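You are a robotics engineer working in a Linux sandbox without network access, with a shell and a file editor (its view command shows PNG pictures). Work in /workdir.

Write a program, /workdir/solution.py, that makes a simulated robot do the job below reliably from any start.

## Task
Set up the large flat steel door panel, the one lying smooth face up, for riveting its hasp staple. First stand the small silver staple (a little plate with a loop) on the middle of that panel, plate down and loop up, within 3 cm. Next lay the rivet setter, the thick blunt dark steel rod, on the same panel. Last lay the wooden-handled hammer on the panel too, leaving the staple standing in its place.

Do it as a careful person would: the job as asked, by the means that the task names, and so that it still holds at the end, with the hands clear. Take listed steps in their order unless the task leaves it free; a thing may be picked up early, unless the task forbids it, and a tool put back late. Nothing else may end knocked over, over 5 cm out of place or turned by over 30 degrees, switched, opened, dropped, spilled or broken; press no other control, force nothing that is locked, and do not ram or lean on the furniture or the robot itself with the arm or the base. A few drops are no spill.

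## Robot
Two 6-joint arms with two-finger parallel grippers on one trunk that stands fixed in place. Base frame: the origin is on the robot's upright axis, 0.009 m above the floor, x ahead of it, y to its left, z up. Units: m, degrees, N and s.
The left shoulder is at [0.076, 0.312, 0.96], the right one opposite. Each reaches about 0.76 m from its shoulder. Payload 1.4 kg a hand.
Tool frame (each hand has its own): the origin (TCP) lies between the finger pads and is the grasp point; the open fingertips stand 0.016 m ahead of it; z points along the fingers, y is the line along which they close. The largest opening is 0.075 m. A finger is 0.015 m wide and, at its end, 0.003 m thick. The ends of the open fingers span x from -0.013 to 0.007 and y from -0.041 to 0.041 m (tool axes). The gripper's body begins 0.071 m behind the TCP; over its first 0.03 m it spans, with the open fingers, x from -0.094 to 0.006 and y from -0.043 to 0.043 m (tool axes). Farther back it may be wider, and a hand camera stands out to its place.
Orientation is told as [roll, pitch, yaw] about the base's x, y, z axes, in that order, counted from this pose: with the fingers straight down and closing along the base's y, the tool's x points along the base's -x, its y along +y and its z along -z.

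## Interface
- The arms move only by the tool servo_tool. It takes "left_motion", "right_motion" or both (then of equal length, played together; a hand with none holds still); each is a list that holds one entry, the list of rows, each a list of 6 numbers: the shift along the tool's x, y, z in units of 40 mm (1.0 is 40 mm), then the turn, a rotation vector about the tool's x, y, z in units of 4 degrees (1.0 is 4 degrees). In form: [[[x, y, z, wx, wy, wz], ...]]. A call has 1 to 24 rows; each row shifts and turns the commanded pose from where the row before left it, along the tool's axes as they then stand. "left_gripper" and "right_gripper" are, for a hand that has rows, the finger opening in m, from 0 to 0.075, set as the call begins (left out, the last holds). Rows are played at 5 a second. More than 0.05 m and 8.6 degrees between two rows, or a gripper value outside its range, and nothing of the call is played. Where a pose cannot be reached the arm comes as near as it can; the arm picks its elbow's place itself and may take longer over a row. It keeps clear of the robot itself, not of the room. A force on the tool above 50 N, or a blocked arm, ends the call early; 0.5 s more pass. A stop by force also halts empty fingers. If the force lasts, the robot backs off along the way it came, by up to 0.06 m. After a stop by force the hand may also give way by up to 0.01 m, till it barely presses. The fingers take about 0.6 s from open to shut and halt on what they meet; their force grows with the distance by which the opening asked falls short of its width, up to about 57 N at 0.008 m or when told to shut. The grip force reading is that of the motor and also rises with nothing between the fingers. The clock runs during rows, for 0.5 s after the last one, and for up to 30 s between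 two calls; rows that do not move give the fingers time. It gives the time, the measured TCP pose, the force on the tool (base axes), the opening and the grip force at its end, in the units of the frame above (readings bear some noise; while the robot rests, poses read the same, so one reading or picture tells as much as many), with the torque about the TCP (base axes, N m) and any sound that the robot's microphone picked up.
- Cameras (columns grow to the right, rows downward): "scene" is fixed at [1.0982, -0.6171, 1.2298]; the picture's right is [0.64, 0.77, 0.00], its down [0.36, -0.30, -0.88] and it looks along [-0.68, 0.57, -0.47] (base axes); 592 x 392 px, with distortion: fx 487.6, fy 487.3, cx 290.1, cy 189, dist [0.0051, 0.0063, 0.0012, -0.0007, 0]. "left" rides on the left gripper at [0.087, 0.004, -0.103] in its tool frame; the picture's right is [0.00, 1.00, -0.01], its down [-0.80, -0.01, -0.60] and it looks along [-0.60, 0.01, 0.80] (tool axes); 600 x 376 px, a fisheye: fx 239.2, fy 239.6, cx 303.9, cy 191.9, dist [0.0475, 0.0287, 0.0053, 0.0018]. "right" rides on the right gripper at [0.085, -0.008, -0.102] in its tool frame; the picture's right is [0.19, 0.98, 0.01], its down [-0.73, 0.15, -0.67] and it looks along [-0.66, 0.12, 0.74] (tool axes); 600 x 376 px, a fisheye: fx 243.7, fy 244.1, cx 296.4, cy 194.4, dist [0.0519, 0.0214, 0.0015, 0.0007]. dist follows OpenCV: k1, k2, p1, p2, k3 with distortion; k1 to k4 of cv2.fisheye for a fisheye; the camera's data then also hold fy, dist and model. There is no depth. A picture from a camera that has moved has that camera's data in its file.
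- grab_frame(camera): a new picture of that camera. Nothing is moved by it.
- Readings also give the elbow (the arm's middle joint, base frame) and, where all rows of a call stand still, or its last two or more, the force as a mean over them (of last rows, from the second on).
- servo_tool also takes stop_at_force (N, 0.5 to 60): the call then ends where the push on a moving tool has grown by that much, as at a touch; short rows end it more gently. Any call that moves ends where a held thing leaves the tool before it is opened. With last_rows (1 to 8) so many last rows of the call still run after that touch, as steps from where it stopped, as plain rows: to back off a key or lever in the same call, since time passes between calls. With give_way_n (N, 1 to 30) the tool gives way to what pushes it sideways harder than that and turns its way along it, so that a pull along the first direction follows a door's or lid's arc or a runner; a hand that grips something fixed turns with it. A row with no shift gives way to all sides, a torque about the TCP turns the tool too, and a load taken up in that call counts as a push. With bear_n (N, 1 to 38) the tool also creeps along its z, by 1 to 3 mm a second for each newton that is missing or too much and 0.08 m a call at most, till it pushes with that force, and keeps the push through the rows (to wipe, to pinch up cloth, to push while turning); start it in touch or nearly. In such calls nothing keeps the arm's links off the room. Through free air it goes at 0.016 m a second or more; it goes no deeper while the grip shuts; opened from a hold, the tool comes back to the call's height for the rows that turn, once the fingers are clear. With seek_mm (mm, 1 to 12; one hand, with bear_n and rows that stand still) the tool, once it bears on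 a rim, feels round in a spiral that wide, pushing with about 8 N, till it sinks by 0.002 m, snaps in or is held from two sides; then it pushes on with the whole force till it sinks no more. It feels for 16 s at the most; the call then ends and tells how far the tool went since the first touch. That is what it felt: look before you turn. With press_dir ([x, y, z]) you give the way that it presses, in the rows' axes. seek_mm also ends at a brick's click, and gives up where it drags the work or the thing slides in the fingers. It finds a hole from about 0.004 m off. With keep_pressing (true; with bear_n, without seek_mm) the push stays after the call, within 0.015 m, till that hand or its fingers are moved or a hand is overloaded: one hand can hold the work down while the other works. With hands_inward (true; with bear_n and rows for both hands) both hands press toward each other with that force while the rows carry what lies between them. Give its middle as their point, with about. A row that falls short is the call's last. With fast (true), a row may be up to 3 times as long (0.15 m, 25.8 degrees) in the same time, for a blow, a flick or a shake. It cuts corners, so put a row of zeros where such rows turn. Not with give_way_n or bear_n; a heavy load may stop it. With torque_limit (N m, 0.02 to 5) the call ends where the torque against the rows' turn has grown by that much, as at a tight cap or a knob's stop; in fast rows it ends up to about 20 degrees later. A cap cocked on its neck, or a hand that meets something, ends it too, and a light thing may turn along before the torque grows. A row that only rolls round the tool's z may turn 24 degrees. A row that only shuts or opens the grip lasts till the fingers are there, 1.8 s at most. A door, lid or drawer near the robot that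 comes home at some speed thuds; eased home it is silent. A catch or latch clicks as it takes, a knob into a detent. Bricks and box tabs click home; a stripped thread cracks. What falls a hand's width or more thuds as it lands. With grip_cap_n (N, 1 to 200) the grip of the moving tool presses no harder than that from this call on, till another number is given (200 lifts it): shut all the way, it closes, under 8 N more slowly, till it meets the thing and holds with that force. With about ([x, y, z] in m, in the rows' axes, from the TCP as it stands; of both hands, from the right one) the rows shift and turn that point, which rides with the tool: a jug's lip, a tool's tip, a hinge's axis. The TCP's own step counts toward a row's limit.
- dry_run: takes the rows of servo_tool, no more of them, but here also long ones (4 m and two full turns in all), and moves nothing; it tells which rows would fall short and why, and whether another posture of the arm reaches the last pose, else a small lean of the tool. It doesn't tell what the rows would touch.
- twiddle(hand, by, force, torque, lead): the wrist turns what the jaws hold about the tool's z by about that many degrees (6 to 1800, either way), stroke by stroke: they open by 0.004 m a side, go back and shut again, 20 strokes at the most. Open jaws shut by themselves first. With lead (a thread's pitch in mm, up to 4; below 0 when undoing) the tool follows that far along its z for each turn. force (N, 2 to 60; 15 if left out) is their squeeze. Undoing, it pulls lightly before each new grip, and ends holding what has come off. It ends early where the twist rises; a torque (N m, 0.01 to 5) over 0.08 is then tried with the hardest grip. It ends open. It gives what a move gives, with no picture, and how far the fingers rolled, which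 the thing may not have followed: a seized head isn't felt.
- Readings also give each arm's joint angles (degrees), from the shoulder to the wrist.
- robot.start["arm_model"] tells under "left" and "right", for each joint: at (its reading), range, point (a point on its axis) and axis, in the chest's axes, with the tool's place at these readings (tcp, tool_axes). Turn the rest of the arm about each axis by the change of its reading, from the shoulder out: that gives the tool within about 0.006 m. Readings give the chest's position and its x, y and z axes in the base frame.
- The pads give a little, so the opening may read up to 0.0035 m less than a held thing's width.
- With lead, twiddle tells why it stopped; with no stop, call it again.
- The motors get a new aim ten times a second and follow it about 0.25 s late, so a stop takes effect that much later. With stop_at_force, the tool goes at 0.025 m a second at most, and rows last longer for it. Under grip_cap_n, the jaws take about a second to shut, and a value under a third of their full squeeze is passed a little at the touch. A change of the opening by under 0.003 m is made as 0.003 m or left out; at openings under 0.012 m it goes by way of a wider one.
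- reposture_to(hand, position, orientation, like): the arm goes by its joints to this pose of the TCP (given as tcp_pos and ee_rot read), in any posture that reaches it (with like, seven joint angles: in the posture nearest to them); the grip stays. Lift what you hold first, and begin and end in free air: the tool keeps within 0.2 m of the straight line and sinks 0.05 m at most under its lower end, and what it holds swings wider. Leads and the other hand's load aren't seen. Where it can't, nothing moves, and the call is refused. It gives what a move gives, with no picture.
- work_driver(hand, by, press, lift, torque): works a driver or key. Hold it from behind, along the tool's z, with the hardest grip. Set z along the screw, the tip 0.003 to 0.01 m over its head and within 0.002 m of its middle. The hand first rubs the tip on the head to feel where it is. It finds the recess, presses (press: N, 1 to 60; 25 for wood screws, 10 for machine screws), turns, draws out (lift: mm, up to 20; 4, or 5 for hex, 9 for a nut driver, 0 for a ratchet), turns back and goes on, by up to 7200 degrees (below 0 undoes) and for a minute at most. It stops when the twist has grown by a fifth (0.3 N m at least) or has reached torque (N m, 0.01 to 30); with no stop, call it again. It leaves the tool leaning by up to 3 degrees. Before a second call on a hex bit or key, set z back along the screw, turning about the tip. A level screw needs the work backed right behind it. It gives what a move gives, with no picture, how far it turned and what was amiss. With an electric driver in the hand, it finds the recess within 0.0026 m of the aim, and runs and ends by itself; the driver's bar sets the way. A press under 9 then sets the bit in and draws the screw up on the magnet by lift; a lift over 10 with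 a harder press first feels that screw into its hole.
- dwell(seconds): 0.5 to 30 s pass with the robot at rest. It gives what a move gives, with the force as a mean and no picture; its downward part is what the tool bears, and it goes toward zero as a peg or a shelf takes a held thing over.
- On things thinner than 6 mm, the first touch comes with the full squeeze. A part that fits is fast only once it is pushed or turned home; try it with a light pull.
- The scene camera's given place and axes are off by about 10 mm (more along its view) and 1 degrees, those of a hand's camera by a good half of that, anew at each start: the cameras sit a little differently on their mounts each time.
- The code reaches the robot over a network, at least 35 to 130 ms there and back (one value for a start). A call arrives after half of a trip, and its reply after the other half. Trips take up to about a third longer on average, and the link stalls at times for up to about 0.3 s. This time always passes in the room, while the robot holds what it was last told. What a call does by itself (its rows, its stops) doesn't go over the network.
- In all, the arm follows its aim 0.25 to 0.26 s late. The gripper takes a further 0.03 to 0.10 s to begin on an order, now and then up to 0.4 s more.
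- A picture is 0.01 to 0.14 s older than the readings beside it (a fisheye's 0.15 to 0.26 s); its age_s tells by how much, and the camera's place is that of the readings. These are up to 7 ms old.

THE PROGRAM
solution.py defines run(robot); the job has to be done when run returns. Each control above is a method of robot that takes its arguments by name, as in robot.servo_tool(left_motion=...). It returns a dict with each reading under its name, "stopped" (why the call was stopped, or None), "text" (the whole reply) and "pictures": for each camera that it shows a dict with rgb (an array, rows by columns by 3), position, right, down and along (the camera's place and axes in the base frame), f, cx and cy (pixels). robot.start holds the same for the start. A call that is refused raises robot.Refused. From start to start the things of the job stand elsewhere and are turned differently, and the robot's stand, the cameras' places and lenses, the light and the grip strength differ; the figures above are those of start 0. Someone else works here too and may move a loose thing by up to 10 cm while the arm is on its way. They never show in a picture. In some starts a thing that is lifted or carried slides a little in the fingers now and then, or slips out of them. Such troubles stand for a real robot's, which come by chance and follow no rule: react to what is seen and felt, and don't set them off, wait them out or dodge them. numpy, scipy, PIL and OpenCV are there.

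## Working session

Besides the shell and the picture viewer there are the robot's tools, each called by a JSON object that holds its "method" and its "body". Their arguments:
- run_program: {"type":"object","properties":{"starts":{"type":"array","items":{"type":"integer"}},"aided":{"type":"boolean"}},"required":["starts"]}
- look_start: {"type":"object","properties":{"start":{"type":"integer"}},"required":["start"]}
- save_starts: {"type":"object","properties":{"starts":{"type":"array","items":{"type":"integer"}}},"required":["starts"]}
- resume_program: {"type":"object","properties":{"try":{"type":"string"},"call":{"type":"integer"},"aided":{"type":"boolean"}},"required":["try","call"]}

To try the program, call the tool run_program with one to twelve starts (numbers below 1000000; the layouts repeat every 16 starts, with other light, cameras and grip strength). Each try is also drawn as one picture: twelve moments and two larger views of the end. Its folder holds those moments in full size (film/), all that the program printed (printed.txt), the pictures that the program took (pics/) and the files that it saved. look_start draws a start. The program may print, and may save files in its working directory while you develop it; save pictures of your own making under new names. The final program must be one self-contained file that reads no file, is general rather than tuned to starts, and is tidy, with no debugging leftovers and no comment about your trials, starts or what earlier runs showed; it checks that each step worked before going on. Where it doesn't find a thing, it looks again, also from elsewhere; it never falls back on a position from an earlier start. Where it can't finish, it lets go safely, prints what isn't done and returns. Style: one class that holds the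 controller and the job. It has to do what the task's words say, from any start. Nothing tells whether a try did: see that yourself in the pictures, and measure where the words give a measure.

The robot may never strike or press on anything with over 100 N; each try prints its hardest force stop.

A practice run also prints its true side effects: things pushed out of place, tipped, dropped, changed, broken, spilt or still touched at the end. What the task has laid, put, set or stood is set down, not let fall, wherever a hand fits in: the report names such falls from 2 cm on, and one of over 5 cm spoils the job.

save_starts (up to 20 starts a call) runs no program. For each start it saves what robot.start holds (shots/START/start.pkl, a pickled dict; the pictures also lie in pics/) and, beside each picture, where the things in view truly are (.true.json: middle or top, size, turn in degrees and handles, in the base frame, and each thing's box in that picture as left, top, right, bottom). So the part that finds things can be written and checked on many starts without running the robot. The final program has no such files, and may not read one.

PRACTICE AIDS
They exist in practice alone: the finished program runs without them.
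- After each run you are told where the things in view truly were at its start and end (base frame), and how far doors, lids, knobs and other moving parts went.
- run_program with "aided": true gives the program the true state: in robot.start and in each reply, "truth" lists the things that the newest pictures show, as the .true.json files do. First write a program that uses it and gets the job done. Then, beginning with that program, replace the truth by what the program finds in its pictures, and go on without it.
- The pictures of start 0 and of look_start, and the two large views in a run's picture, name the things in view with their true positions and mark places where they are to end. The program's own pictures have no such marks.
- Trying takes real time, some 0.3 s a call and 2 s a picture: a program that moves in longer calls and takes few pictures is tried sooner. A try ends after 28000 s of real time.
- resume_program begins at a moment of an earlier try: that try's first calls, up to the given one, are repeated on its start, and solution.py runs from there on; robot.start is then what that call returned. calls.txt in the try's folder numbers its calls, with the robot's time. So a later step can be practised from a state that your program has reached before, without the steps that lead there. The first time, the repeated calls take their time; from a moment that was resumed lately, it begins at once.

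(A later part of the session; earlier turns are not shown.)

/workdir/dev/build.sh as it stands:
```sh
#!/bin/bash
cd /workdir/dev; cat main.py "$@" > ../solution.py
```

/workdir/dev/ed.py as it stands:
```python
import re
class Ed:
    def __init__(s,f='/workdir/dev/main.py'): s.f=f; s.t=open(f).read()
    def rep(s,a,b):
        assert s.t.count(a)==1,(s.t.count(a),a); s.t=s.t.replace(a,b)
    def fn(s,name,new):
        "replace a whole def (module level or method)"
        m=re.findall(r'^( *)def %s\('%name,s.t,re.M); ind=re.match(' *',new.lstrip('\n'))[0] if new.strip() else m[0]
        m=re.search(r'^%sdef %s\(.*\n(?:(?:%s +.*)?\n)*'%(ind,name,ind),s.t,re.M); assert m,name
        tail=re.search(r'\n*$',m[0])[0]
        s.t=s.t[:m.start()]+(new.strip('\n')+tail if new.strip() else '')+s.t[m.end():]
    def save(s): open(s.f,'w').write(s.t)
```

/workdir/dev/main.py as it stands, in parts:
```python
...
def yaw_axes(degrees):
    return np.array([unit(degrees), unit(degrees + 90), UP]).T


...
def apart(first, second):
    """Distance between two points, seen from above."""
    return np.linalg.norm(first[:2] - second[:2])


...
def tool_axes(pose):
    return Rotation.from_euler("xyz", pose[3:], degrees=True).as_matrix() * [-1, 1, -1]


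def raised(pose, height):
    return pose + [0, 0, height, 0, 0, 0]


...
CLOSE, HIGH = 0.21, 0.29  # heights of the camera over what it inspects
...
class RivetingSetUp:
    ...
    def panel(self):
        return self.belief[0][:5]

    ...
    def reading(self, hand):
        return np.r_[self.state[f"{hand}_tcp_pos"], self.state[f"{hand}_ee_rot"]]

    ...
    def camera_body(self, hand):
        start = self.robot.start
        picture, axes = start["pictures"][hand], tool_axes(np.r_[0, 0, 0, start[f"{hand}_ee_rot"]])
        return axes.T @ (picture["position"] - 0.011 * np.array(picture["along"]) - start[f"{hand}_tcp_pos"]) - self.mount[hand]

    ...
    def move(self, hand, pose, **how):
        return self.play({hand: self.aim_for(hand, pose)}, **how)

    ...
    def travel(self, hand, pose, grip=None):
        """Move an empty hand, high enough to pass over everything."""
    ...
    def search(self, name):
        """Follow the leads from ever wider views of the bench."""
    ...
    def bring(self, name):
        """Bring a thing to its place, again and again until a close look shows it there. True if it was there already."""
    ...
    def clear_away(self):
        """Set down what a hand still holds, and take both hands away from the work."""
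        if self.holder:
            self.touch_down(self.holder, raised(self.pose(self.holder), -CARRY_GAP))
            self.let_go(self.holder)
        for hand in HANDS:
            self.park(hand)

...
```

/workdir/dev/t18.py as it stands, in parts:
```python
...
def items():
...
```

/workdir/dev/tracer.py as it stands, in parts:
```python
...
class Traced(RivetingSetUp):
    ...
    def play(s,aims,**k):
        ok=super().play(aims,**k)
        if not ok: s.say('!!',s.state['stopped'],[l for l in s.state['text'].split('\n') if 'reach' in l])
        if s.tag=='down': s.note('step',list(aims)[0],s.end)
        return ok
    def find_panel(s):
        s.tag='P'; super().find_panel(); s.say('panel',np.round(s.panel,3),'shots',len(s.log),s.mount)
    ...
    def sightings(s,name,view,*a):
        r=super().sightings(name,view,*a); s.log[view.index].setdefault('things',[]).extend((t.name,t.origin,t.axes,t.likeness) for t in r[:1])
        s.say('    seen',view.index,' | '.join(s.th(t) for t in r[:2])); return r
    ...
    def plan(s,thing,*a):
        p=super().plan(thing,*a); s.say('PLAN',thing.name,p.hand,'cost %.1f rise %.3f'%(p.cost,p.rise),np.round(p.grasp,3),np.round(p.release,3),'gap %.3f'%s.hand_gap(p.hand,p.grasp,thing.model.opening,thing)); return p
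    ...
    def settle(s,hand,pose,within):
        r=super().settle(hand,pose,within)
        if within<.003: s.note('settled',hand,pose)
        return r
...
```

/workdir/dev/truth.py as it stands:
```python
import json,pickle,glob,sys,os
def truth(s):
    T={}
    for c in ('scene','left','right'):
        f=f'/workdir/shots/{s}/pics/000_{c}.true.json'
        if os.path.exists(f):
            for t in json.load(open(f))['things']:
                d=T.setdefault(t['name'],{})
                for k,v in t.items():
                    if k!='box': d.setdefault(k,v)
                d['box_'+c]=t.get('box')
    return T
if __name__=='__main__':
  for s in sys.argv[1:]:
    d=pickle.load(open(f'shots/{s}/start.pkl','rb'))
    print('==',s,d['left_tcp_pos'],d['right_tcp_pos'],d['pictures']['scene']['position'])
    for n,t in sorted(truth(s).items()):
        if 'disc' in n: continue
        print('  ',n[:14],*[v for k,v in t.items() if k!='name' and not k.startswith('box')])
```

```bash
cd /workdir/dev && cat > e3.py <<'EOF'
from ed import Ed
e=Ed()
e.rep('''from functools import lru_cache
''','''import re
from functools import lru_cache
''')
e.rep('''            if self.state["stopped"] or "out of reach" in self.state["text"]:
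                self.aim.update({hand: self.reading(hand) for hand in aims})
                return False
            self.aim.update({hand: part[-1] for hand, part in parts.items()})
        return True
''','''            if self.state["stopped"]:
                self.aim.update({hand: self.reading(hand) for hand in aims})
                return False
            short_row = re.search(r"out of reach\\D*(\\d+)", self.state["text"])
            if short_row:
                for hand, part in parts.items():
                    self.command(hand, part[:int(short_row[1])][-1])
                return False
            self.aim.update({hand: part[-1] for hand, part in parts.items()})
        return True

    def command(self, hand, aim):
        """Give a nearby aim outright, as a row that falls short leaves the commanded pose unknown."""
        self.aim[hand] = aim
        for pose in (aim, self.reading(hand)):
            with suppress(self.robot.Refused):
                self.state = self.robot.reposture_to(hand=hand, position=pose[:3].tolist(), orientation=pose[3:].tolist(),
                                                     like=self.state[f"{hand}_joint angles"])
                self.aim[hand] = pose
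                return
''')
e.rep('''from functools import lru_cache
''','''from contextlib import suppress
from functools import lru_cache
''')
e.rep('''#   widths: the least''','''#   run_in: how far along x the fingers move as they come down, to keep off the hammer's head
#   widths: the least''')
e.rep("tip_height=0.006, widths","tip_height=0.006, run_in=0.0, widths")
e.rep("tip_height=0.004, widths","tip_height=0.004, run_in=0.0, widths")
e.rep("tip_height=0.003, widths","tip_height=0.003, run_in=0.03, widths")
e.rep('''        self.move(hand, raised(plan.grasp, 0.028), speed=0.06)
        self.settle(hand, raised(plan.grasp, 0.028), 0.004)
        self.play({hand: self.aim[hand] + plan.grasp - self.pose(hand)}, speed=0.04)
        if self.settle(hand, plan.grasp, 0.002) > 0.01:
            return False
''','''        approach = raised(plan.grasp, 0.028)
        approach[:3] -= thing.model.run_in * thing.axes[:, 0]
        self.move(hand, approach, speed=0.06)
        self.settle(hand, approach, 0.004)
        self.play({hand: self.aim[hand] + plan.grasp - self.pose(hand)}, speed=0.04)
        if self.settle(hand, plan.grasp, 0.002) > 0.01:
            self.move(hand, approach, speed=0.06)
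            return False
''')
e.rep('''                              + sum(apart(pose, other) < 0.015 and np.abs(pose - other)[3:].max() < 10 for other in failed))''',
'''                              + sum(plan.grip == grip and np.abs(pose - plan.grasp)[3:].max() < 10 for plan in failed))''')
e.rep("SimpleNamespace(cost=cost, hand=grasp.hand, grasp=grasp.pose,","SimpleNamespace(cost=cost, hand=grasp.hand, grip=grasp.grip, grasp=grasp.pose,")
e.rep("doubt=all(apart(plan.grasp, grasp) > 0.015 for grasp in failed)","doubt=all(apart(plan.grasp, other.grasp) > 0.015 for other in failed)")
e.rep("failed.append(plan.grasp)","failed.append(plan)")
e.save()
EOF
python e3.py && sed -i "s/s.log\[view.index\].setdefault('things',\[\]).extend((t.name,t.origin,/s.log[view.index].setdefault('things',[]).extend((t.name,t.origin.copy(),/" tracer.py && ./build.sh tracer.py && cd .. && python -c "import solution"
for s in 208 209 210 211 213; do echo == $s; grep "NOT TAKEN\|LOST\|!!\|settled\|shift\|ASTRAY" runs/012_start$s/trace.txt | cut -c1-150; done
```

```text
== 208
  55.0     shift [ 0.7 -2.1  0. ] shows True steep 0.77 staple [0.473 0.321 0.713] yaw 30 tilt 0 L 0.88
  62.7       settled off [-1.3 -0.2  0.5 -0.2 -0.1  0. ] lag [-0.6  0.3 -4.5] w 0.0262 load 0.0
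  64.2       NOT TAKEN off [-1.4  0.1  0.2 -0.1 -0.1  0. ] lag [-0.1  0.3 -0.3] w 0.0 load 0.0
  77.5     shift [-0.7 -2.1  0. ] shows True steep 0.73 staple [0.555 0.304 0.713] yaw 38 tilt 0 L 0.72
  81.6       settled off [ 0.3 -0.9  0.9 -0.2  0.   0.2] lag [3.8 1.6 7.4] w 0.0262 load 0.0
 115.2     shift [1.2 1.2 0. ] shows True steep 0.80 setter [0.583 0.331 0.713] yaw 172 tilt 0 L 0.60
 119.1       settled off [-0.  -0.  -1.9 -0.1  0.2 -0. ] lag [ 2.9 -0.7  5.7] w 0.0521 load 0.0
 153.9     shift [-1.6 -4.2  0. ] shows True steep 0.49 hammer [ 0.585 -0.41   0.713] yaw 2 tilt 0 L 0.41
 158.7       settled off [ 1.6 -1.2  0.1 -0.3 -0.1  0.2] lag [-0.4  1.3  3.1] w 0.0521 load 0.0
== 209
  54.7     shift None shows True steep 0.77 staple [0.404 0.292 0.748] yaw 82 tilt 0 L 0.33
  54.7       NOT TAKEN off [ 1.4 -0.3 47.8 -0.7  0.1  0.3] lag [1.9 0.3 3.4] w 0.0258 load 0.0
  69.7     shift [0.  2.1 0. ] shows True steep 0.77 staple [0.471 0.33  0.747] yaw 112 tilt 0 L 0.71
  72.9       settled off [ 1.1  0.   1.1  0.3  0.1 -0.3] lag [ 3.3 -0.4  5.2] w 0.026 load 0.0
 106.0     shift [0. 0. 0.] shows True steep 0.84 setter [0.556 0.343 0.747] yaw 175 tilt 0 L 0.63
 113.0       settled off [-1.1 -0.1 -1.4 -0.1  0.2  0. ] lag [-1.8 -0.  -1.1] w 0.0521 load 0.0
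 150.3    look 22 right ha_hover gain 0 ASTRAY panel [  0.538   0.013   0.776 -85.953   1.032]
 150.3     shift [-1.4 -2.6  0. ] shows True steep 0.52 hammer [ 0.542 -0.282  0.747] yaw 74 tilt 0 L 0.42
 154.5       settled off [ 0.6 -1.3  0.9 -0.2 -0.2  0.3] lag [ 2.4 -0.3  7.2] w 0.0518 load 0.0
== 210
  66.7     shift [0.  0.7 0. ] shows True steep 0.87 staple [0.457 0.464 0.745] yaw 158 tilt 0 L 0.93
  70.6       settled off [-0.3 -0.2  1.4  0.1 -0.1 -0.1] lag [0.9 2.1 6.9] w 0.0263 load 0.0
 108.7     shift [1.2 0.  0. ] shows True steep 0.86 setter [0.516 0.4   0.745] yaw 175 tilt 0 L 0.63
 113.5       settled off [ 0.3 -0.4  0.3  0.1 -0.3 -0.2] lag [1.5 2.7 7.5] w 0.052 load 0.0
 146.4     shift [-3.1  1.3  0. ] shows True steep 0.49 hammer [ 0.552 -0.323  0.745] yaw 341 tilt 0 L 0.40
 150.3       settled off [ 0.4 -0.1  1.8 -0.1  0.2 -0.1] lag [ 1.8 -0.7  5.2] w 0.052 load 0.0
== 211
  81.5     shift [ 0.7 -0.7  0. ] shows True steep 0.84 staple [0.319 0.469 0.755] yaw 30 tilt 0 L 0.86
  85.8       settled off [ 0.7  0.1  0.1 -0.3 -0.3  0.2] lag [2.  2.4 3.5] w 0.0262 load 0.0
 124.8     shift [ 3.6 -2.4  0. ] shows True steep 0.86 setter [0.506 0.38  0.755] yaw 172 tilt 0 L 0.60
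 129.0       settled off [ 0.8  0.4  1.7  0.1 -0.1  0. ] lag [3.7 2.7 7.3] w 0.0518 load 0.0
 164.1     shift [-2.8 -3.8  0. ] shows True steep 0.50 hammer [ 0.539 -0.361  0.755] yaw 348 tilt 0 L 0.40
 168.3       settled off [ 0.5 -0.4  0.1 -0.1  0.  -0. ] lag [2.4 1.7 5.3] w 0.0518 load 0.0
== 213
  55.3     shift [-3.7  0.1  0. ] shows True steep 0.66 staple [0.512 0.408 0.797] yaw 8 tilt 0 L 0.90
  60.4       settled off [-0.4  0.4 -1.1 -0.2 -0.   0. ] lag [ 2.3 -0.1  4.8] w 0.0261 load 0.0
 111.8     shift [3.6 2.4 0. ] shows True steep 0.73 setter [0.614 0.307 0.798] yaw 172 tilt 0 L 0.53
 119.0       settled off [-0.7 -0.  -0.6 -0.2  0.4  0. ] lag [ 1.1 -0.3  4.3] w 0.0519 load 0.0
 157.6     shift [-0.4 -3.7  0. ] shows True steep 0.51 hammer [ 0.597 -0.464  0.798] yaw 16 tilt 0 L 0.43
 161.8       settled off [ 0.7 -1.3  1.2  0.  -0.1 -0.1] lag [ 1.1 -1.2  7.4] w 0.0516 load 0.0
 165.9 !! stopped in row 8 (right hand): the held thing left the tool; the commanded pose is now the measured one []
 165.9       LOST off [18.2 -4.  21.9 -3.9 -4.1  3.1] lag [0. 0. 0.] w 0.0 load 3.8
 177.8     shift [-2.  -3.8  0. ] shows True steep 0.51 hammer [ 0.58  -0.462  0.798] yaw 16 tilt 0 L 0.43
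 182.1       settled off [ 0.7 -1.3  0.2  0.1 -0.1 -0.1] lag [ 2.5 -1.5  8.2] w 0.0519 load 0.0
```

{"method": "run_program", "body": {"starts": [212,215,219,220,221,222,223]}}

```text
start 212: the program ran to its end; ended at 243 s after 160 calls; force stops 0; side effects: none; picture: runs/015_start212/film.png
truly, at the start (base frame, m): hasp staple middle [0.352, 0.37, 0.751], turned -35.0 degrees; steel cabinet door panel middle [0.495, 0.003, 0.756], turned -83.0 degrees; rivet snap middle [0.494, 0.331, 0.755], turned -83.0 degrees; ball-pein hammer middle [0.452, -0.324, 0.753], turned -7.0 degrees; old punched disc middle [0.475, 0.364, 0.742], turned -70.0 degrees; old punched disc middle [0.537, 0.315, 0.742], turned -10.0 degrees; old punched disc middle [0.538, 0.357, 0.742], turned -45.0 degrees; punched disc middle [0.524, 0.386, 0.742], turned -41.0 degrees; punched disc middle [0.539, 0.368, 0.742], turned -73.0 degrees; punched disc middle [0.533, 0.378, 0.742], turned -67.0 degrees; punched disc middle [0.523, 0.396, 0.742], turned -52.0 degrees; old punched disc middle [0.588, 0.288, 0.742], turned -120.0 degrees; old punched disc middle [0.517, 0.413, 0.742], turned -14.0 degrees; old punched disc middle [0.526, 0.406, 0.742], turned -42.0 degrees; old punched disc middle [0.588, 0.304, 0.742], turned -88.0 degrees; punched disc middle [0.594, 0.314, 0.742], turned -31.0 degrees
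truly, at the end (base frame, m): hasp staple middle [0.49, -0.004, 0.782], turned -126.0 degrees; steel cabinet door panel middle [0.495, 0.003, 0.756], turned -83.0 degrees; rivet snap middle [0.501, 0.166, 0.786], turned -89.0 degrees; ball-pein hammer middle [0.485, -0.093, 0.784], turned -22.0 degrees; old punched disc middle [0.475, 0.364, 0.742], turned -70.0 degrees; punched disc middle [0.484, 0.38, 0.742], turned -23.0 degrees; old punched disc middle [0.496, 0.411, 0.742], turned -40.0 degrees; old punched disc middle [0.462, 0.309, 0.742], turned -62.0 degrees; old punched disc middle [0.517, 0.413, 0.742], turned -14.0 degrees; old punched disc middle [0.522, 0.443, 0.742], turned 135.0 degrees; punched disc middle [0.523, 0.427, 0.742], turned -45.0 degrees; punched disc middle [0.523, 0.396, 0.742], turned -52.0 degrees; old punched disc middle [0.526, 0.406, 0.742], turned -42.0 degrees; punched disc middle [0.524, 0.386, 0.742], turned -41.0 degrees; old punched disc middle [0.523, 0.373, 0.742], turned -46.0 degrees; punched disc middle [0.53, 0.437, 0.742], turned 5.0 degrees
truly, parts that move: hinge leaf turns from 0 (shut) to -180 (open) degrees: 0 at the start, 0 to 0 on the way, 0 at the end; hinge leaf turns from 0 (shut) to -180 (open) degrees: 0 at the start, 0 to 0 on the way, 0 at the end; hinge leaf turns from 0 (shut) to -180 (open) degrees: -58.8 at the start, -58.8 to -58.8 on the way, -58.8 at the end; hinge leaf turns from 0 (shut) to -180 (open) degrees: 0 at the start, 0 to 0 on the way, 0 at the end; hinge leaf turns from 0 (shut) to -180 (open) degrees: -86.9 at the start, -86.9 to -86.9 on the way, -86.9 at the end; hinge leaf turns from 0 (shut) to -180 (open) degrees: 0 at the start, 0 to 0 on the way, 0 at the end; hinge leaf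 turns from 0 (shut) to -180 (open) degrees: -18.3 at the start, -18.3 to -18.3 on the way, -18.3 at the end; hinge leaf turns from 0 (shut) to -180 (open) degrees: 0 at the start, 0 to 0 on the way, 0 at the end

start 215: the program ran to its end; ended at 197 s after 131 calls; force stops 0; side effects: none; picture: runs/015_start215/film.png
truly, at the start (base frame, m): hasp staple middle [0.417, 0.459, 0.771], turned -25.0 degrees; steel cabinet door panel middle [0.528, 0.038, 0.777], turned -84.0 degrees; rivet snap middle [0.531, 0.375, 0.775], turned -84.0 degrees; ball-pein hammer middle [0.385, -0.328, 0.77], turned 7.0 degrees
truly, at the end (base frame, m): hasp staple middle [0.53, 0.04, 0.802], turned -118.0 degrees; steel cabinet door panel middle [0.528, 0.038, 0.777], turned -84.0 degrees; rivet snap middle [0.55, 0.208, 0.806], turned -89.0 degrees; ball-pein hammer middle [0.451, -0.022, 0.804], turned -68.0 degrees; old punched disc middle [0.511, 0.353, 0.761], turned 39.0 degrees; punched disc middle [0.539, 0.436, 0.761], turned 32.0 degrees; old punched disc middle [0.536, 0.377, 0.761], turned -68.0 degrees; old punched disc middle [0.538, 0.34, 0.761], turned -2.0 degrees; old punched disc middle [0.555, 0.459, 0.761], turned -15.0 degrees; old punched disc middle [0.561, 0.418, 0.761], turned -47.0 degrees; punched disc middle [0.561, 0.441, 0.761], turned -53.0 degrees; punched disc middle [0.562, 0.431, 0.761], turned -41.0 degrees; old punched disc middle [0.564, 0.452, 0.761], turned -42.0 degrees; punched disc middle [0.561, 0.473, 0.761], turned -45.0 degrees; old punched disc middle [0.561, 0.49, 0.761], turned -46.0 degrees; old punched disc middle [0.569, 0.392, 0.761], turned -4.0 degrees
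truly, parts that move: hinge leaf turns from 0 (shut) to -180 (open) degrees: 0 at the start, 0 to 0 on the way, 0 at the end; hinge leaf turns from 0 (shut) to -180 (open) degrees: 0 at the start, 0 to 0 on the way, 0 at the end; hinge leaf turns from 0 (shut) to -180 (open) degrees: -58.7 at the start, -58.7 to -58.7 on the way, -58.7 at the end; hinge leaf turns from 0 (shut) to -180 (open) degrees: -87 at the start, -87 to -87 on the way, -87 at the end; hinge leaf turns from 0 (shut) to -180 (open) degrees: 0 at the start, 0 to 0 on the way, 0 at the end; hinge leaf turns from 0 (shut) to -180 (open) degrees: -53.9 at the start, -53.9 to -53.9 on the way, -53.9 at the end; hinge leaf turns from 0 (shut) to -180 (open) degrees: 0 at the start, 0 to 0 on the way, 0 at the end; hinge leaf turns from 0 (shut) to -180 (open) degrees: -17.5 at the start, -17.5 to -17.5 on the way, -17.5 at the end

start 219: the program ran to its end; ended at 228 s after 140 calls; force stops 0; side effects: none; picture: runs/015_start219/film.png
truly, at the start (base frame, m): 
truly, at the end (base frame, m): 
truly, parts that move: hinge leaf turns from 0 (shut) to -180 (open) degrees: 0 at the start, 0 to 0 on the way, 0 at the end; hinge leaf turns from 0 (shut) to -180 (open) degrees: 0 at the start, 0 to 0 on the way, 0 at the end; hinge leaf turns from 0 (shut) to -180 (open) degrees: -14.2 at the start, -14.2 to -14.2 on the way, -14.2 at the end; hinge leaf turns from 0 (shut) to -180 (open) degrees: 0 at the start, 0 to 0 on the way, 0 at the end; hinge leaf turns from 0 (shut) to -180 (open) degrees: 0 at the start, 0 to 0 on the way, 0 at the end; hinge leaf turns from 0 (shut) to -180 (open) degrees: -18.4 at the start, -18.4 to -18.4 on the way, -18.4 at the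 end; hinge leaf turns from 0 (shut) to -180 (open) degrees: -86.8 at the start, -86.8 to -86.8 on the way, -86.8 at the end; hinge leaf turns from 0 (shut) to -180 (open) degrees: 0 at the start, 0 to 0 on the way, 0 at the end

start 220: the program ran to its end; ended at 212 s after 138 calls; force stops 0; side effects: none; picture: runs/015_start220/film.png
truly, at the start (base frame, m): hasp staple middle [0.416, 0.433, 0.768], turned 17.0 degrees; steel cabinet door panel middle [0.51, 0.038, 0.773], turned -87.0 degrees; rivet snap middle [0.532, 0.37, 0.772], turned -87.0 degrees; ball-pein hammer middle [0.449, -0.343, 0.769], turned 24.0 degrees; old punched disc middle [0.532, 0.4, 0.758], turned -105.0 degrees; old punched disc middle [0.595, 0.353, 0.758], turned 41.0 degrees; old punched disc middle [0.579, 0.393, 0.758], turned -49.0 degrees; old punched disc middle [0.613, 0.328, 0.758], turned 40.0 degrees; punched disc middle [0.58, 0.404, 0.758], turned -77.0 degrees; punched disc middle [0.566, 0.423, 0.758], turned -45.0 degrees; punched disc middle [0.574, 0.414, 0.758], turned -71.0 degrees; old punched disc middle [0.59, 0.394, 0.758], turned -23.0 degrees; old punched disc middle [0.599, 0.384, 0.758], turned -71.0 degrees; punched disc middle [0.566, 0.434, 0.758], turned -56.0 degrees; old punched disc middle [0.583, 0.421, 0.758], turned -11.0 degrees; punched disc middle [0.596, 0.405, 0.758], turned -16.0 degrees
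truly, at the end (base frame, m): hasp staple middle [0.517, 0.042, 0.799], turned -120.0 degrees; steel cabinet door panel middle [0.51, 0.038, 0.773], turned -87.0 degrees; rivet snap middle [0.541, 0.205, 0.803], turned -92.0 degrees; ball-pein hammer middle [0.501, -0.105, 0.801], turned 31.0 degrees; old punched disc middle [0.5, 0.409, 0.758], turned 11.0 degrees; old punched disc middle [0.532, 0.4, 0.758], turned -105.0 degrees; punched disc middle [0.534, 0.342, 0.758], turned -45.0 degrees; punched disc middle [0.546, 0.425, 0.758], turned 5.0 degrees; black hinge middle [0.518, -0.568, 0.766], turned -48.0 degrees; old punched disc middle [0.561, 0.451, 0.758], turned -18.0 degrees; hinge leaf middle [0.524, -0.562, 0.762], turned to -58.8 degrees (shut 0.0, open -180.0); old punched disc middle [0.564, 0.41, 0.758], turned -50.0 degrees; old punched disc middle [0.56, 0.364, 0.758], turned -49.0 degrees; hinge leaf middle [0.536, -0.551, 0.766], turned to 0.0 degrees (shut 0.0, open -180.0); punched disc middle [0.566, 0.434, 0.758], turned -56.0 degrees; punched disc middle [0.566, 0.423, 0.758], turned -45.0 degrees
truly, parts that move: hinge leaf turns from 0 (shut) to -180 (open) degrees: 0 at the start, 0 to 0 on the way, 0 at the end; hinge leaf turns from 0 (shut) to -180 (open) degrees: 0 at the start, 0 to 0 on the way, 0 at the end; hinge leaf turns from 0 (shut) to -180 (open) degrees: -58.8 at the start, -58.8 to -58.8 on the way, -58.8 at the end; hinge leaf turns from 0 (shut) to -180 (open) degrees: -14.5 at the start, -14.5 to -14.5 on the way, -14.5 at the end; hinge leaf turns from 0 (shut) to -180 (open) degrees: 0 at the start, 0 to 0 on the way, 0 at the end; hinge leaf turns from 0 (shut) to -180 (open) degrees: -86.8 at the start, -86.8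 to -86.8 on the way, -86.8 at the end; hinge leaf turns from 0 (shut) to -180 (open) degrees: 0 at the start, 0 to 0 on the way, 0 at the end; hinge leaf turns from 0 (shut) to -180 (open) degrees: 0 at the start, 0 to 0 on the way, 0 at the end

start 221: the program ran to its end; ended at 197 s after 128 calls; force stops 0; side effects: none; picture: runs/015_start221/film.png
truly, at the start (base frame, m): hasp staple middle [0.507, 0.421, 0.746], turned -39.0 degrees; steel cabinet door panel middle [0.524, 0.047, 0.751], turned -85.0 degrees; rivet snap middle [0.563, 0.366, 0.749], turned -87.0 degrees; ball-pein hammer middle [0.502, -0.335, 0.747], turned 11.0 degrees; old punched disc middle [0.55, 0.404, 0.736], turned -72.0 degrees; small tin middle [0.412, 0.797, 0.764], turned -87.0 degrees; old punched disc middle [0.591, 0.446, 0.736], turned -18.0 degrees; punched disc middle [0.596, 0.429, 0.736], turned -56.0 degrees; old punched disc middle [0.599, 0.439, 0.736], turned -45.0 degrees; punched disc middle [0.596, 0.419, 0.736], turned -44.0 degrees
truly, at the end (base frame, m): hasp staple middle [0.536, 0.058, 0.776], turned -119.0 degrees; steel cabinet door panel middle [0.524, 0.047, 0.751], turned -85.0 degrees; rivet snap middle [0.567, 0.22, 0.779], turned -89.0 degrees; ball-pein hammer middle [0.495, -0.037, 0.777], turned -40.0 degrees; punched disc middle [0.526, 0.348, 0.736], turned 49.0 degrees; old punched disc middle [0.539, 0.352, 0.736], turned -10.0 degrees; old punched disc middle [0.55, 0.404, 0.736], turned -72.0 degrees; black hinge middle [0.56, -0.549, 0.744], turned -47.0 degrees; old punched disc middle [0.576, 0.34, 0.736], turned -16.0 degrees; punched disc middle [0.574, 0.332, 0.736], turned -26.0 degrees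; hinge leaf middle [0.566, -0.544, 0.74], turned to -58.4 degrees (shut 0.0, open -180.0); old punched disc middle [0.592, 0.392, 0.736], turned -6.0 degrees; old punched disc middle [0.591, 0.446, 0.736], turned -18.0 degrees; old punched disc middle [0.594, 0.406, 0.736], turned -50.0 degrees; hinge leaf middle [0.577, -0.534, 0.742], turned to 0.0 degrees (shut 0.0, open -180.0); punched disc middle [0.596, 0.429, 0.736], turned -56.0 degrees
truly, parts that move: hinge leaf turns from 0 (shut) to -180 (open) degrees: -87.1 at the start, -87.1 to -87.1 on the way, -87.1 at the end; hinge leaf turns from 0 (shut) to -180 (open) degrees: 0 at the start, 0 to 0 on the way, 0 at the end; hinge leaf turns from 0 (shut) to -180 (open) degrees: 0 at the start, 0 to 0 on the way, 0 at the end; hinge leaf turns from 0 (shut) to -180 (open) degrees: 0 at the start, 0 to 0 on the way, 0 at the end; hinge leaf turns from 0 (shut) to -180 (open) degrees: -18 at the start, -18 to -18 on the way, -18 at the end; hinge leaf turns from 0 (shut) to -180 (open) degrees: 0 at the start, 0 to 0 on the way, 0 at the end; hinge leaf turns from 0 (shut) to -180 (open) degrees: 0 at the start, 0 to 0 on the way, 0 at the end; hinge leaf turns from 0 (shut) to -180 (open) degrees: 0 at the start, 0 to 0 on the way, 0 at the end

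start 222: the program ran to its end; ended at 190 s after 126 calls; force stops 0; side effects: none; picture: runs/015_start222/film.png
truly, at the start (base frame, m): hasp staple middle [0.351, 0.481, 0.745], turned -100.0 degrees; steel cabinet door panel middle [0.47, 0.025, 0.751], turned -87.0 degrees; rivet snap middle [0.493, 0.347, 0.749], turned -88.0 degrees; ball-pein hammer middle [0.444, -0.338, 0.747], turned 0.0 degrees; old punched disc middle [0.468, 0.383, 0.736], turned 28.0 degrees; old punched disc middle [0.563, 0.307, 0.736], turned -108.0 degrees; old punched disc middle [0.539, 0.369, 0.736], turned -49.0 degrees; punched disc middle [0.54, 0.379, 0.736], turned -77.0 degrees; punched disc middle [0.527, 0.398, 0.736], turned -45.0 degrees; punched disc middle [0.535, 0.39, 0.736], turned -72.0 degrees; old punched disc middle [0.55, 0.37, 0.736], turned -23.0 degrees; old punched disc middle [0.558, 0.36, 0.736], turned -71.0 degrees; punched disc middle [0.526, 0.408, 0.736], turned -57.0 degrees; old punched disc middle [0.543, 0.396, 0.736], turned -11.0 degrees; punched disc middle [0.555, 0.38, 0.736], turned -16.0 degrees; old punched disc middle [0.522, 0.425, 0.736], turned -18.0 degrees
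truly, at the end (base frame, m): hasp staple middle [0.468, 0.031, 0.775], turned -123.0 degrees; steel cabinet door panel middle [0.47, 0.025, 0.751], turned -87.0 degrees; rivet snap middle [0.499, 0.187, 0.779], turned -91.0 degrees; ball-pein hammer middle [0.468, -0.083, 0.777], turned -28.0 degrees; old punched disc middle [0.468, 0.383, 0.736], turned 28.0 degrees; punched disc middle [0.508, 0.389, 0.736], turned -26.0 degrees; black hinge middle [0.474, -0.562, 0.744], turned -48.0 degrees; punched disc middle [0.512, 0.368, 0.736], turned -84.0 degrees; hinge leaf middle [0.48, -0.557, 0.74], turned to -58.2 degrees (shut 0.0, open -180.0); old punched disc middle [0.522, 0.425, 0.736], turned -18.0 degrees; hinge leaf middle [0.491, -0.547, 0.742], turned to 0.0 degrees (shut 0.0, open -180.0); old punched disc middle [0.522, 0.372, 0.736], turned -7.0 degrees; punched disc middle [0.526, 0.408, 0.736], turned -57.0 degrees; old punched disc middle [0.525, 0.386, 0.736], turned -51.0 degrees; punched disc middle [0.527, 0.398, 0.736], turned -45.0 degrees; punched disc middle [0.525, 0.379, 0.736], turned -29.0 degrees
truly, parts that move: hinge leaf turns from 0 (shut) to -180 (open) degrees: 0 at the start, 0 to 0 on the way, 0 at the end; hinge leaf turns from 0 (shut) to -180 (open) degrees: -87.4 at the start, -87.4 to -87.4 on the way, -87.4 at the end; hinge leaf turns from 0 (shut) to -180 (open) degrees: 0 at the start, 0 to 0 on the way, 0 at the end; hinge leaf turns from 0 (shut) to -180 (open) degrees: -19.3 at the start, -19.3 to -19.3 on the way, -19.3 at the end; hinge leaf turns from 0 (shut) to -180 (open) degrees: 0 at the start, 0 to 0 on the way, 0 at the end; hinge leaf turns from 0 (shut) to -180 (open) degrees: 0 at the start, 0 to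 0 on the way, 0 at the end; front bolt guide slides from 27 (shut) to 79 (open) mm: 38.6 at the start, 27 to 78.3 on the way, 27 at the end; hinge leaf turns from 0 (shut) to -180 (open) degrees: 0 at the start, 0 to 0 on the way, 0 at the end

start 223: the program ran to its end; ended at 223 s after 143 calls; force stops 0; side effects: none; picture: runs/015_start223/film.png
truly, at the start (base frame, m): hasp staple middle [0.388, 0.4, 0.816], turned -115.0 degrees; steel cabinet door panel middle [0.548, 0.001, 0.822], turned -86.0 degrees; rivet snap middle [0.564, 0.359, 0.82], turned -86.0 degrees; ball-pein hammer middle [0.521, -0.442, 0.818], turned 19.0 degrees; old punched disc middle [0.542, 0.384, 0.805], turned -105.0 degrees; old punched disc middle [0.56, 0.4, 0.805], turned 19.0 degrees; old punched disc middle [0.625, 0.325, 0.805], turned 7.0 degrees; punched disc middle [0.639, 0.315, 0.805], turned -94.0 degrees; punched disc middle [0.599, 0.418, 0.805], turned -43.0 degrees; punched disc middle [0.614, 0.397, 0.805], turned -76.0 degrees; punched disc middle [0.608, 0.408, 0.805], turned -70.0 degrees; old punched disc middle [0.626, 0.387, 0.805], turned -22.0 degrees; punched disc middle [0.647, 0.346, 0.805], turned -12.0 degrees; punched disc middle [0.598, 0.429, 0.805], turned -55.0 degrees
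truly, at the end (base frame, m): hasp staple middle [0.548, 0.014, 0.849], turned -122.0 degrees; steel cabinet door panel middle [0.548, 0.001, 0.822], turned -86.0 degrees; rivet snap middle [0.553, 0.186, 0.853], turned -91.0 degrees; ball-pein hammer middle [0.54, -0.117, 0.851], turned -27.0 degrees; old punched disc middle [0.533, 0.384, 0.805], turned -84.0 degrees; old punched disc middle [0.542, 0.384, 0.805], turned -105.0 degrees; old punched disc middle [0.56, 0.4, 0.805], turned 19.0 degrees; punched disc middle [0.557, 0.33, 0.805], turned 30.0 degrees; old punched disc middle [0.57, 0.411, 0.805], turned -38.0 degrees; old punched disc middle [0.593, 0.448, 0.805], turned -17.0 degrees; old punched disc middle [0.594, 0.389, 0.805], turned -5.0 degrees; old punched disc middle [0.597, 0.404, 0.805], turned -49.0 degrees; punched disc middle [0.598, 0.429, 0.805], turned -55.0 degrees; punched disc middle [0.599, 0.418, 0.805], turned -43.0 degrees; old punched disc middle [0.602, 0.44, 0.805], turned -44.0 degrees; punched disc middle [0.599, 0.462, 0.805], turned -47.0 degrees
truly, parts that move: hinge leaf turns from 0 (shut) to -180 (open) degrees: 0 at the start, 0 to 0 on the way, 0 at the end; hinge leaf turns from 0 (shut) to -180 (open) degrees: -87.3 at the start, -87.3 to -87.3 on the way, -87.3 at the end; hinge leaf turns from 0 (shut) to -180 (open) degrees: -17.4 at the start, -17.4 to -17.4 on the way, -17.4 at the end; hinge leaf turns from 0 (shut) to -180 (open) degrees: 0 at the start, 0 to 0 on the way, 0 at the end; hinge leaf turns from 0 (shut) to -180 (open) degrees: 0 at the start, 0 to 0 on the way, 0 at the end; hinge leaf turns from 0 (shut) to -180 (open) degrees: 0 at the start, 0 to 0 on the way, 0 at the end; hinge leaf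 turns from 0 (shut) to -180 (open) degrees: -58.2 at the start, -58.2 to -58.2 on the way, -58.2 at the end; hinge leaf turns from 0 (shut) to -180 (open) degrees: 0 at the start, 0 to 0 on the way, 0 at the end
```

```bash
cd /workdir && for s in 212 215 219 220 221 222 223; do echo == $s; grep "NOT TAKEN\|LOST\|!!\|ASTRAY" runs/015_start$s/trace.txt | cut -c1-150;  grep "LOCATED" runs/015_start$s/trace.txt | tail -3 | cut -c1-150; done; grep -h -o '"name": "[^"]*bolt[^"]*"' -r shots --include=*.true.json | sort | uniq -c; python - <<'EOF'
import sys,glob; sys.path.insert(0,'/workdir/dev')
from truth import truth
for s in (14,30,110,0,4,6):
    for n,t in truth(s).items():
        if 'bolt' in n: print(s,n,{k:v for k,v in t.items() if not k.startswith('box') and k!='name'})
EOF
```

```text
== 212
  60.0       NOT TAKEN off [ 2.7 -0.5 47.4 -0.3 -0.1 -0.2] lag [ 2.5 -0.1  3.3] w 0.0262 load 0.0
 165.3       NOT TAKEN off [ 0.1 -0.   9.3 -0.7  0.5  0.3] lag [3.7 0.5 1. ] w 0.0414 load 0.0
 228.3 LOCATED staple [ 0.486 -0.004  0.769] yaw 142 tilt 0 L 0.87 IN PLACE mid 0.015 margin 0.129
 230.9 LOCATED setter [0.504 0.167 0.769] yaw 168 tilt 0 L 0.69 IN PLACE mid 0.162 margin 0.071
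 238.7 LOCATED hammer [ 0.595 -0.136  0.769] yaw 336 tilt 0 L 0.65 IN PLACE mid 0.175 margin 0.024
== 215
 182.7 LOCATED staple [0.529 0.041 0.791] yaw 150 tilt 0 L 0.90 IN PLACE mid 0.004 margin 0.136
 185.3 LOCATED setter [0.552 0.205 0.791] yaw 168 tilt 0 L 0.60 IN PLACE mid 0.165 margin 0.071
 192.4 LOCATED hammer [ 0.497 -0.139  0.791] yaw 290 tilt 0 L 0.53 IN PLACE mid 0.183 margin 0.042
== 219
 207.4 LOCATED staple [ 0.51  -0.018  0.854] yaw 135 tilt 0 L 0.78 IN PLACE mid 0.000 margin 0.142
 215.5 LOCATED setter [0.532 0.164 0.854] yaw 162 tilt 0 L 0.61 IN PLACE mid 0.186 margin 0.067
 223.1 LOCATED hammer [ 0.614 -0.108  0.854] yaw 34 tilt 0 L 0.46 IN PLACE mid 0.135 margin 0.033
== 220
 196.9 LOCATED staple [0.512 0.042 0.787] yaw 150 tilt 0 L 0.78 IN PLACE mid 0.004 margin 0.132
 199.7 LOCATED setter [0.537 0.203 0.787] yaw 165 tilt 0 L 0.63 IN PLACE mid 0.168 margin 0.068
 207.6 LOCATED hammer [ 0.602 -0.046  0.786] yaw 31 tilt 0 L 0.51 IN PLACE mid 0.123 margin 0.022
== 221
 181.9 LOCATED staple [0.528 0.058 0.767] yaw 150 tilt 0 L 0.82 IN PLACE mid 0.013 margin 0.121
 184.5 LOCATED setter [0.562 0.221 0.767] yaw 170 tilt 0 L 0.71 IN PLACE mid 0.175 margin 0.061
 192.2 LOCATED hammer [ 0.58  -0.115  0.767] yaw 318 tilt 0 L 0.52 IN PLACE mid 0.175 margin 0.029
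== 222
 175.8 LOCATED staple [0.465 0.032 0.763] yaw 150 tilt 0 L 0.93 IN PLACE mid 0.010 margin 0.131
 178.4 LOCATED setter [0.495 0.188 0.763] yaw 165 tilt 0 L 0.70 IN PLACE mid 0.163 margin 0.066
 186.0 LOCATED hammer [ 0.568 -0.142  0.763] yaw 329 tilt 0 L 0.62 IN PLACE mid 0.196 margin 0.032
== 223
  85.9    look 19 left st_hover gain 0 ASTRAY panel [  0.553   0.002   0.838 -84.612   1.133]
 208.5 LOCATED staple [0.549 0.014 0.839] yaw 150 tilt 0 L 0.85 IN PLACE mid 0.014 margin 0.148
 211.1 LOCATED setter [0.553 0.186 0.839] yaw 168 tilt 0 L 0.65 IN PLACE mid 0.184 margin 0.069
 218.4 LOCATED hammer [ 0.657 -0.18   0.839] yaw 332 tilt 0 L 0.49 IN PLACE mid 0.210 margin 0.032
```

View /workdir/runs/015_start222/film.png

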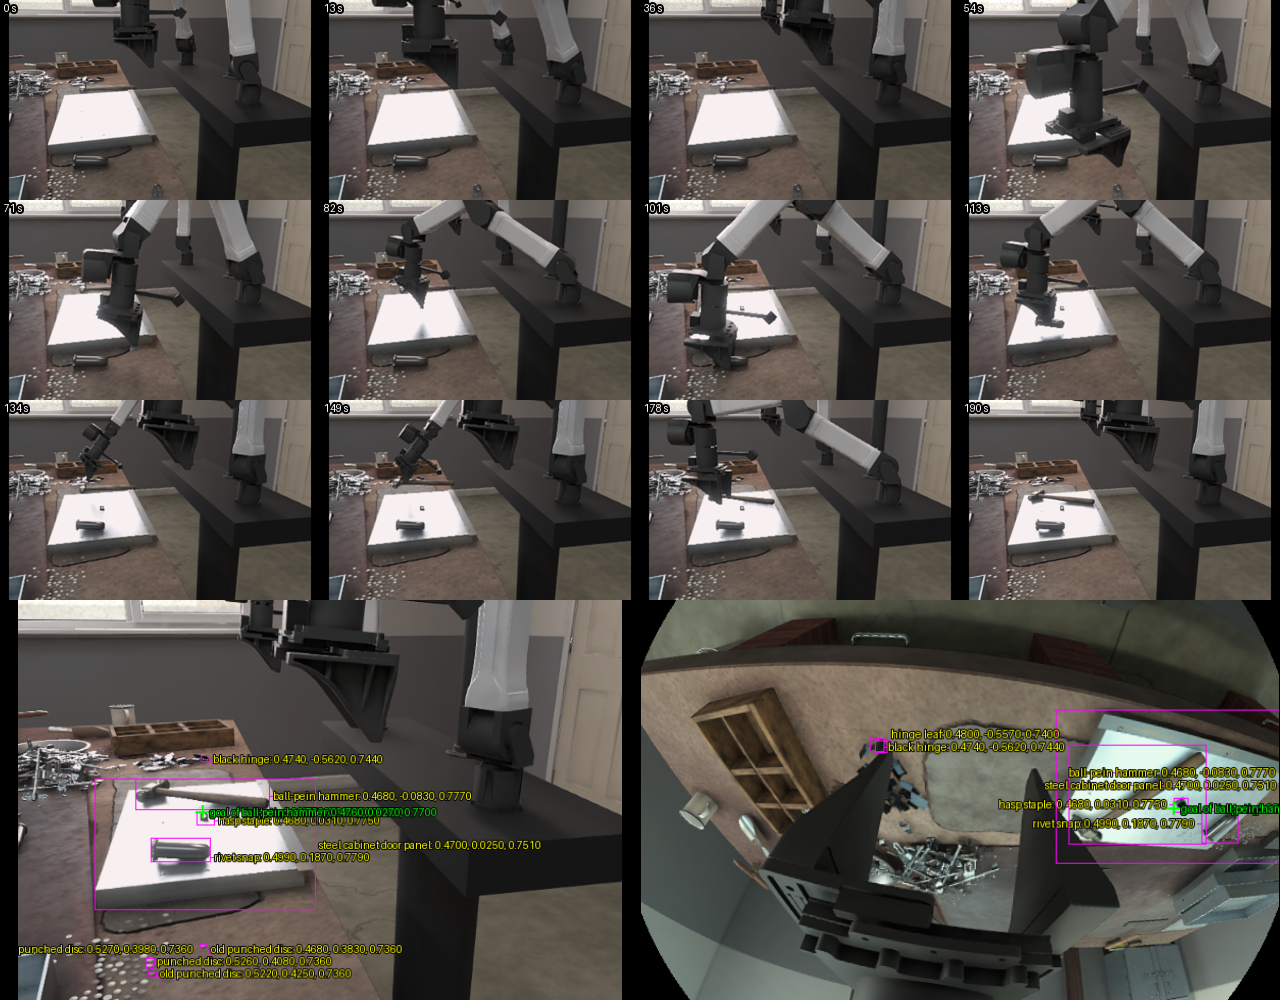

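```bash
cd /workdir && awk '$1>148 && $1<186' runs/015_start212/trace.txt | grep -v "step\|bear" | cut -c1-170 | head -20; cat > solution.py <<'EOF'
def run(robot):
    for _ in range(4): robot.dwell(seconds=30)
EOF
```

```text
 152.8    look 22 right ha_close0 gain 29  panel [  0.503  -0.001   0.771 -82.852   1.034]
 152.8     seen 22 hammer [ 0.582 -0.331  0.742] yaw 354 tilt 0 L 0.59 | hammer [ 0.573 -0.303  0.742] yaw 328 tilt 13 L 0.27
 152.8 LOCATED hammer [ 0.582 -0.331  0.742] yaw 354 tilt 0 L 0.59  mid 0.340 margin -0.132
 152.8 PLAN hammer right cost 3.6 rise 0.048 [  0.545  -0.327   0.761   0.    -41.     -6.5  ] [  0.572  -0.141   0.79    0.    -41.    -22.852] gap 0.014
 156.2    look 23 right ha_hover gain 0  panel [  0.503  -0.001   0.771 -82.852   1.034]
 156.2     shift [ -0.5 -10.8   0. ] shows True steep 0.49 hammer [ 0.582 -0.342  0.742] yaw 350 tilt 0 L 0.35
 163.7       settled off [-3.6 -0.5  5.3 -0.8  1.   0.2] lag [-13.1   1.2  16.2] w 0.0514 load 0.0
 165.3       NOT TAKEN off [ 0.1 -0.   9.3 -0.7  0.5  0.3] lag [3.7 0.5 1. ] w 0.0414 load 0.0
 172.8    look 24 right ha_close0 gain 31  panel [  0.506  -0.002   0.771 -82.858   1.035]
 172.8     seen 24 hammer [ 0.594 -0.335  0.742] yaw 354 tilt 0 L 0.60 | hammer [ 0.582 -0.307  0.742] yaw 334 tilt 12 L 0.29
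 172.8 LOCATED hammer [ 0.594 -0.335  0.742] yaw 354 tilt 0 L 0.60  mid 0.344 margin -0.135
 172.8 PLAN hammer right cost 4.1 rise 0.051 [  0.536  -0.329   0.761   0.    -41.     -5.5  ] [  0.554  -0.133   0.79    0.    -41.    -22.858] gap 0.014
 177.4    look 25 right ha_hover gain 28  panel [  0.506  -0.004   0.772 -83.105   1.033]
 177.4     shift [-3.1 -4.3  0. ] shows True steep 0.49 hammer [ 0.582 -0.338  0.742] yaw 350 tilt 0 L 0.39
 185.4       settled off [ 0.7 -0.4  3.9 -0.2  0.2 -0. ] lag [-0.6  1.2 14.2] w 0.0518 load 0.0
```

{"method": "run_program", "body": {"starts": [222], "aided": true}}

```text
start 222: the program ran to its end; ended at 122 s after 4 calls; force stops 0; side effects: none; picture: runs/016_start222/film.png
truly, at the start (base frame, m): hasp staple middle [0.351, 0.481, 0.745], turned -100.0 degrees; steel cabinet door panel middle [0.47, 0.025, 0.751], turned -87.0 degrees; rivet snap middle [0.493, 0.347, 0.749], turned -88.0 degrees; ball-pein hammer middle [0.444, -0.338, 0.747], turned 0.0 degrees; old punched disc middle [0.468, 0.383, 0.736], turned 28.0 degrees; old punched disc middle [0.563, 0.307, 0.736], turned -108.0 degrees; old punched disc middle [0.539, 0.369, 0.736], turned -49.0 degrees; punched disc middle [0.54, 0.379, 0.736], turned -77.0 degrees; punched disc middle [0.527, 0.398, 0.736], turned -45.0 degrees; punched disc middle [0.535, 0.39, 0.736], turned -72.0 degrees; old punched disc middle [0.55, 0.37, 0.736], turned -23.0 degrees; old punched disc middle [0.558, 0.36, 0.736], turned -71.0 degrees; punched disc middle [0.526, 0.408, 0.736], turned -57.0 degrees; old punched disc middle [0.543, 0.396, 0.736], turned -11.0 degrees; punched disc middle [0.555, 0.38, 0.736], turned -16.0 degrees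; old punched disc middle [0.522, 0.425, 0.736], turned -18.0 degrees
truly, at the end (base frame, m): hasp staple middle [0.351, 0.481, 0.745], turned -100.0 degrees; steel cabinet door panel middle [0.47, 0.025, 0.751], turned -87.0 degrees; rivet snap middle [0.493, 0.347, 0.749], turned -88.0 degrees; ball-pein hammer middle [0.444, -0.338, 0.747], turned 0.0 degrees; old punched disc middle [0.468, 0.383, 0.736], turned 28.0 degrees; old punched disc middle [0.563, 0.307, 0.736], turned -108.0 degrees; old punched disc middle [0.539, 0.369, 0.736], turned -49.0 degrees; punched disc middle [0.54, 0.379, 0.736], turned -77.0 degrees; punched disc middle [0.527, 0.398, 0.736], turned -45.0 degrees; punched disc middle [0.535, 0.39, 0.736], turned -72.0 degrees; old punched disc middle [0.55, 0.37, 0.736], turned -23.0 degrees; old punched disc middle [0.558, 0.36, 0.736], turned -71.0 degrees; punched disc middle [0.526, 0.408, 0.736], turned -57.0 degrees; old punched disc middle [0.543, 0.396, 0.736], turned -11.0 degrees; punched disc middle [0.555, 0.38, 0.736], turned -16.0 degrees; old punched disc middle [0.522, 0.425, 0.736], turned -18.0 degrees
```

```bash
cd /workdir; grep -h -B3 "left the tool" runs/00[4-7]*/printed.txt | cut -c1-140 | grep -i -o "^ *[0-9.]* *\(st\|se\|ha\)[a-z_0-9]*\|left the tool" | paste -sd' ' | cut -c1-600; grep -c "left the tool" runs/00[4-7]*/printed.txt | grep -v ":0"; grep -h -B2 -A1 "left the tool" runs/007*/printed.txt | cut -c1-120 | head -40
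```

```text
left the tool left the tool    settled left the tool left the tool left the tool    settled left the tool left the tool    settled left the tool
runs/005_start19/printed.txt:2
runs/006_start19/printed.txt:1
runs/007_start12/printed.txt:2
runs/007_start15/printed.txt:2
runs/007_start2/printed.txt:1
   bear off [-2.7 -0.4 -4.4  0.4  1.  -0.2] lag [-15.5   0.7 -28.1] w 0.0207 load 8.7
   bear off [-1.  -0.8 -0.8  0.2  0.5 -0.1] lag [-15.7   0.3 -27.9] w 0.0207 load 8.9
!! stopped in row 5 (right hand): the held thing left the tool; the commanded pose is now the measured one []
FAILED
--
   bear off [ 0.1  1.9  0.9 -0.1  0.9 -0.2] lag [ -9.6  -3.7 -22.5] w 0.0207 load 7.7
   bear off [ 0.1  2.3  0.8 -0.1  0.6 -0.3] lag [ -9.3  -1.6 -19. ] w 0.0207 load 7.4
!! stopped in row 4 (right hand): the held thing left the tool; the commanded pose is now the measured one []
FAILED
--
   settled off [-0.5  0.1  2.   0.  -0.2 -0. ] lag [-1.5  0.7 -1.2] w 0.0513 load 0.0
   shut off [ 0.7 -1.6  1.7 -0.3 -0.4 -0. ] lag [ 1.2 -1.7 -0.3] w 0.0224 load 0.0
!! stopped in row 7 (right hand): the held thing left the tool; the commanded pose is now the measured one []
FAILED
--
   held [0.489, 0.379, 0.842] -27.0 104 foot over panel -0.033
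   near off [12.2  0.3 23.8 -2.7 -1.2 -0.4] lag [-1.2 -1.8  1.6] w 0.0218 load 6.7
!! stopped in row 4 (left hand): the held thing left the tool; the commanded pose is now the measured one []
   step off [11.1 -0.7 27.1 -3.  -1.1  0.1] lag [ 0.3 -0.4  2.8] w 0.0 load 0.0
--
   settled off [ 1.7 -0.5  0.6  0.  -0.2 -0. ] lag [ 2.9 -1.7  4.9] w 0.052 load 0.0
   shut off [ 2.2 -1.3  0.5  0.  -0.3 -0. ] lag [ 0.5 -0.8 -0.1] w 0.0204 load 0.0
!! stopped in row 6 (right hand): the held thing left the tool; the commanded pose is now the measured one []
FAILED
```

```bash
cd /workdir/dev && cat > e4.py <<'EOF'
from ed import Ed
e=Ed()
e.rep('''        self.travel(hand, raised(plan.grasp, max(plan.rise, 0.035)), thing.model.opening)
''','''        camera = plan.grasp[:3] + tool_axes(plan.grasp) @ self.camera_body(hand)
        self.travel(hand, raised(plan.grasp, max(plan.rise, 0.035, thing.origin[2] + HOVER - camera[2])), thing.model.opening)
''')
e.rep("CLOSE, HIGH = 0.21, 0.29  #","HOVER, CLOSE, HIGH = 0.125, 0.21, 0.29  #")
e.save()
EOF
python e4.py; cat > exp2.py <<'EOF'
_mid=panel_middle
OFF=[np.zeros(3)]
def panel_middle(panel): return _mid(panel)+OFF[0]
def _run(s):
    s.find_panel()
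    for k in range(7):
        OFF[0]=yaw_axes(s.panel[3])@[(-.15,.02)[k%2],(-.03,.02,-.06)[k%3],0]
        s.bring('staple')
    s.clear_away()
Traced.run=_run
EOF
./build.sh tracer.py exp2.py
```

```text
(no output)
```

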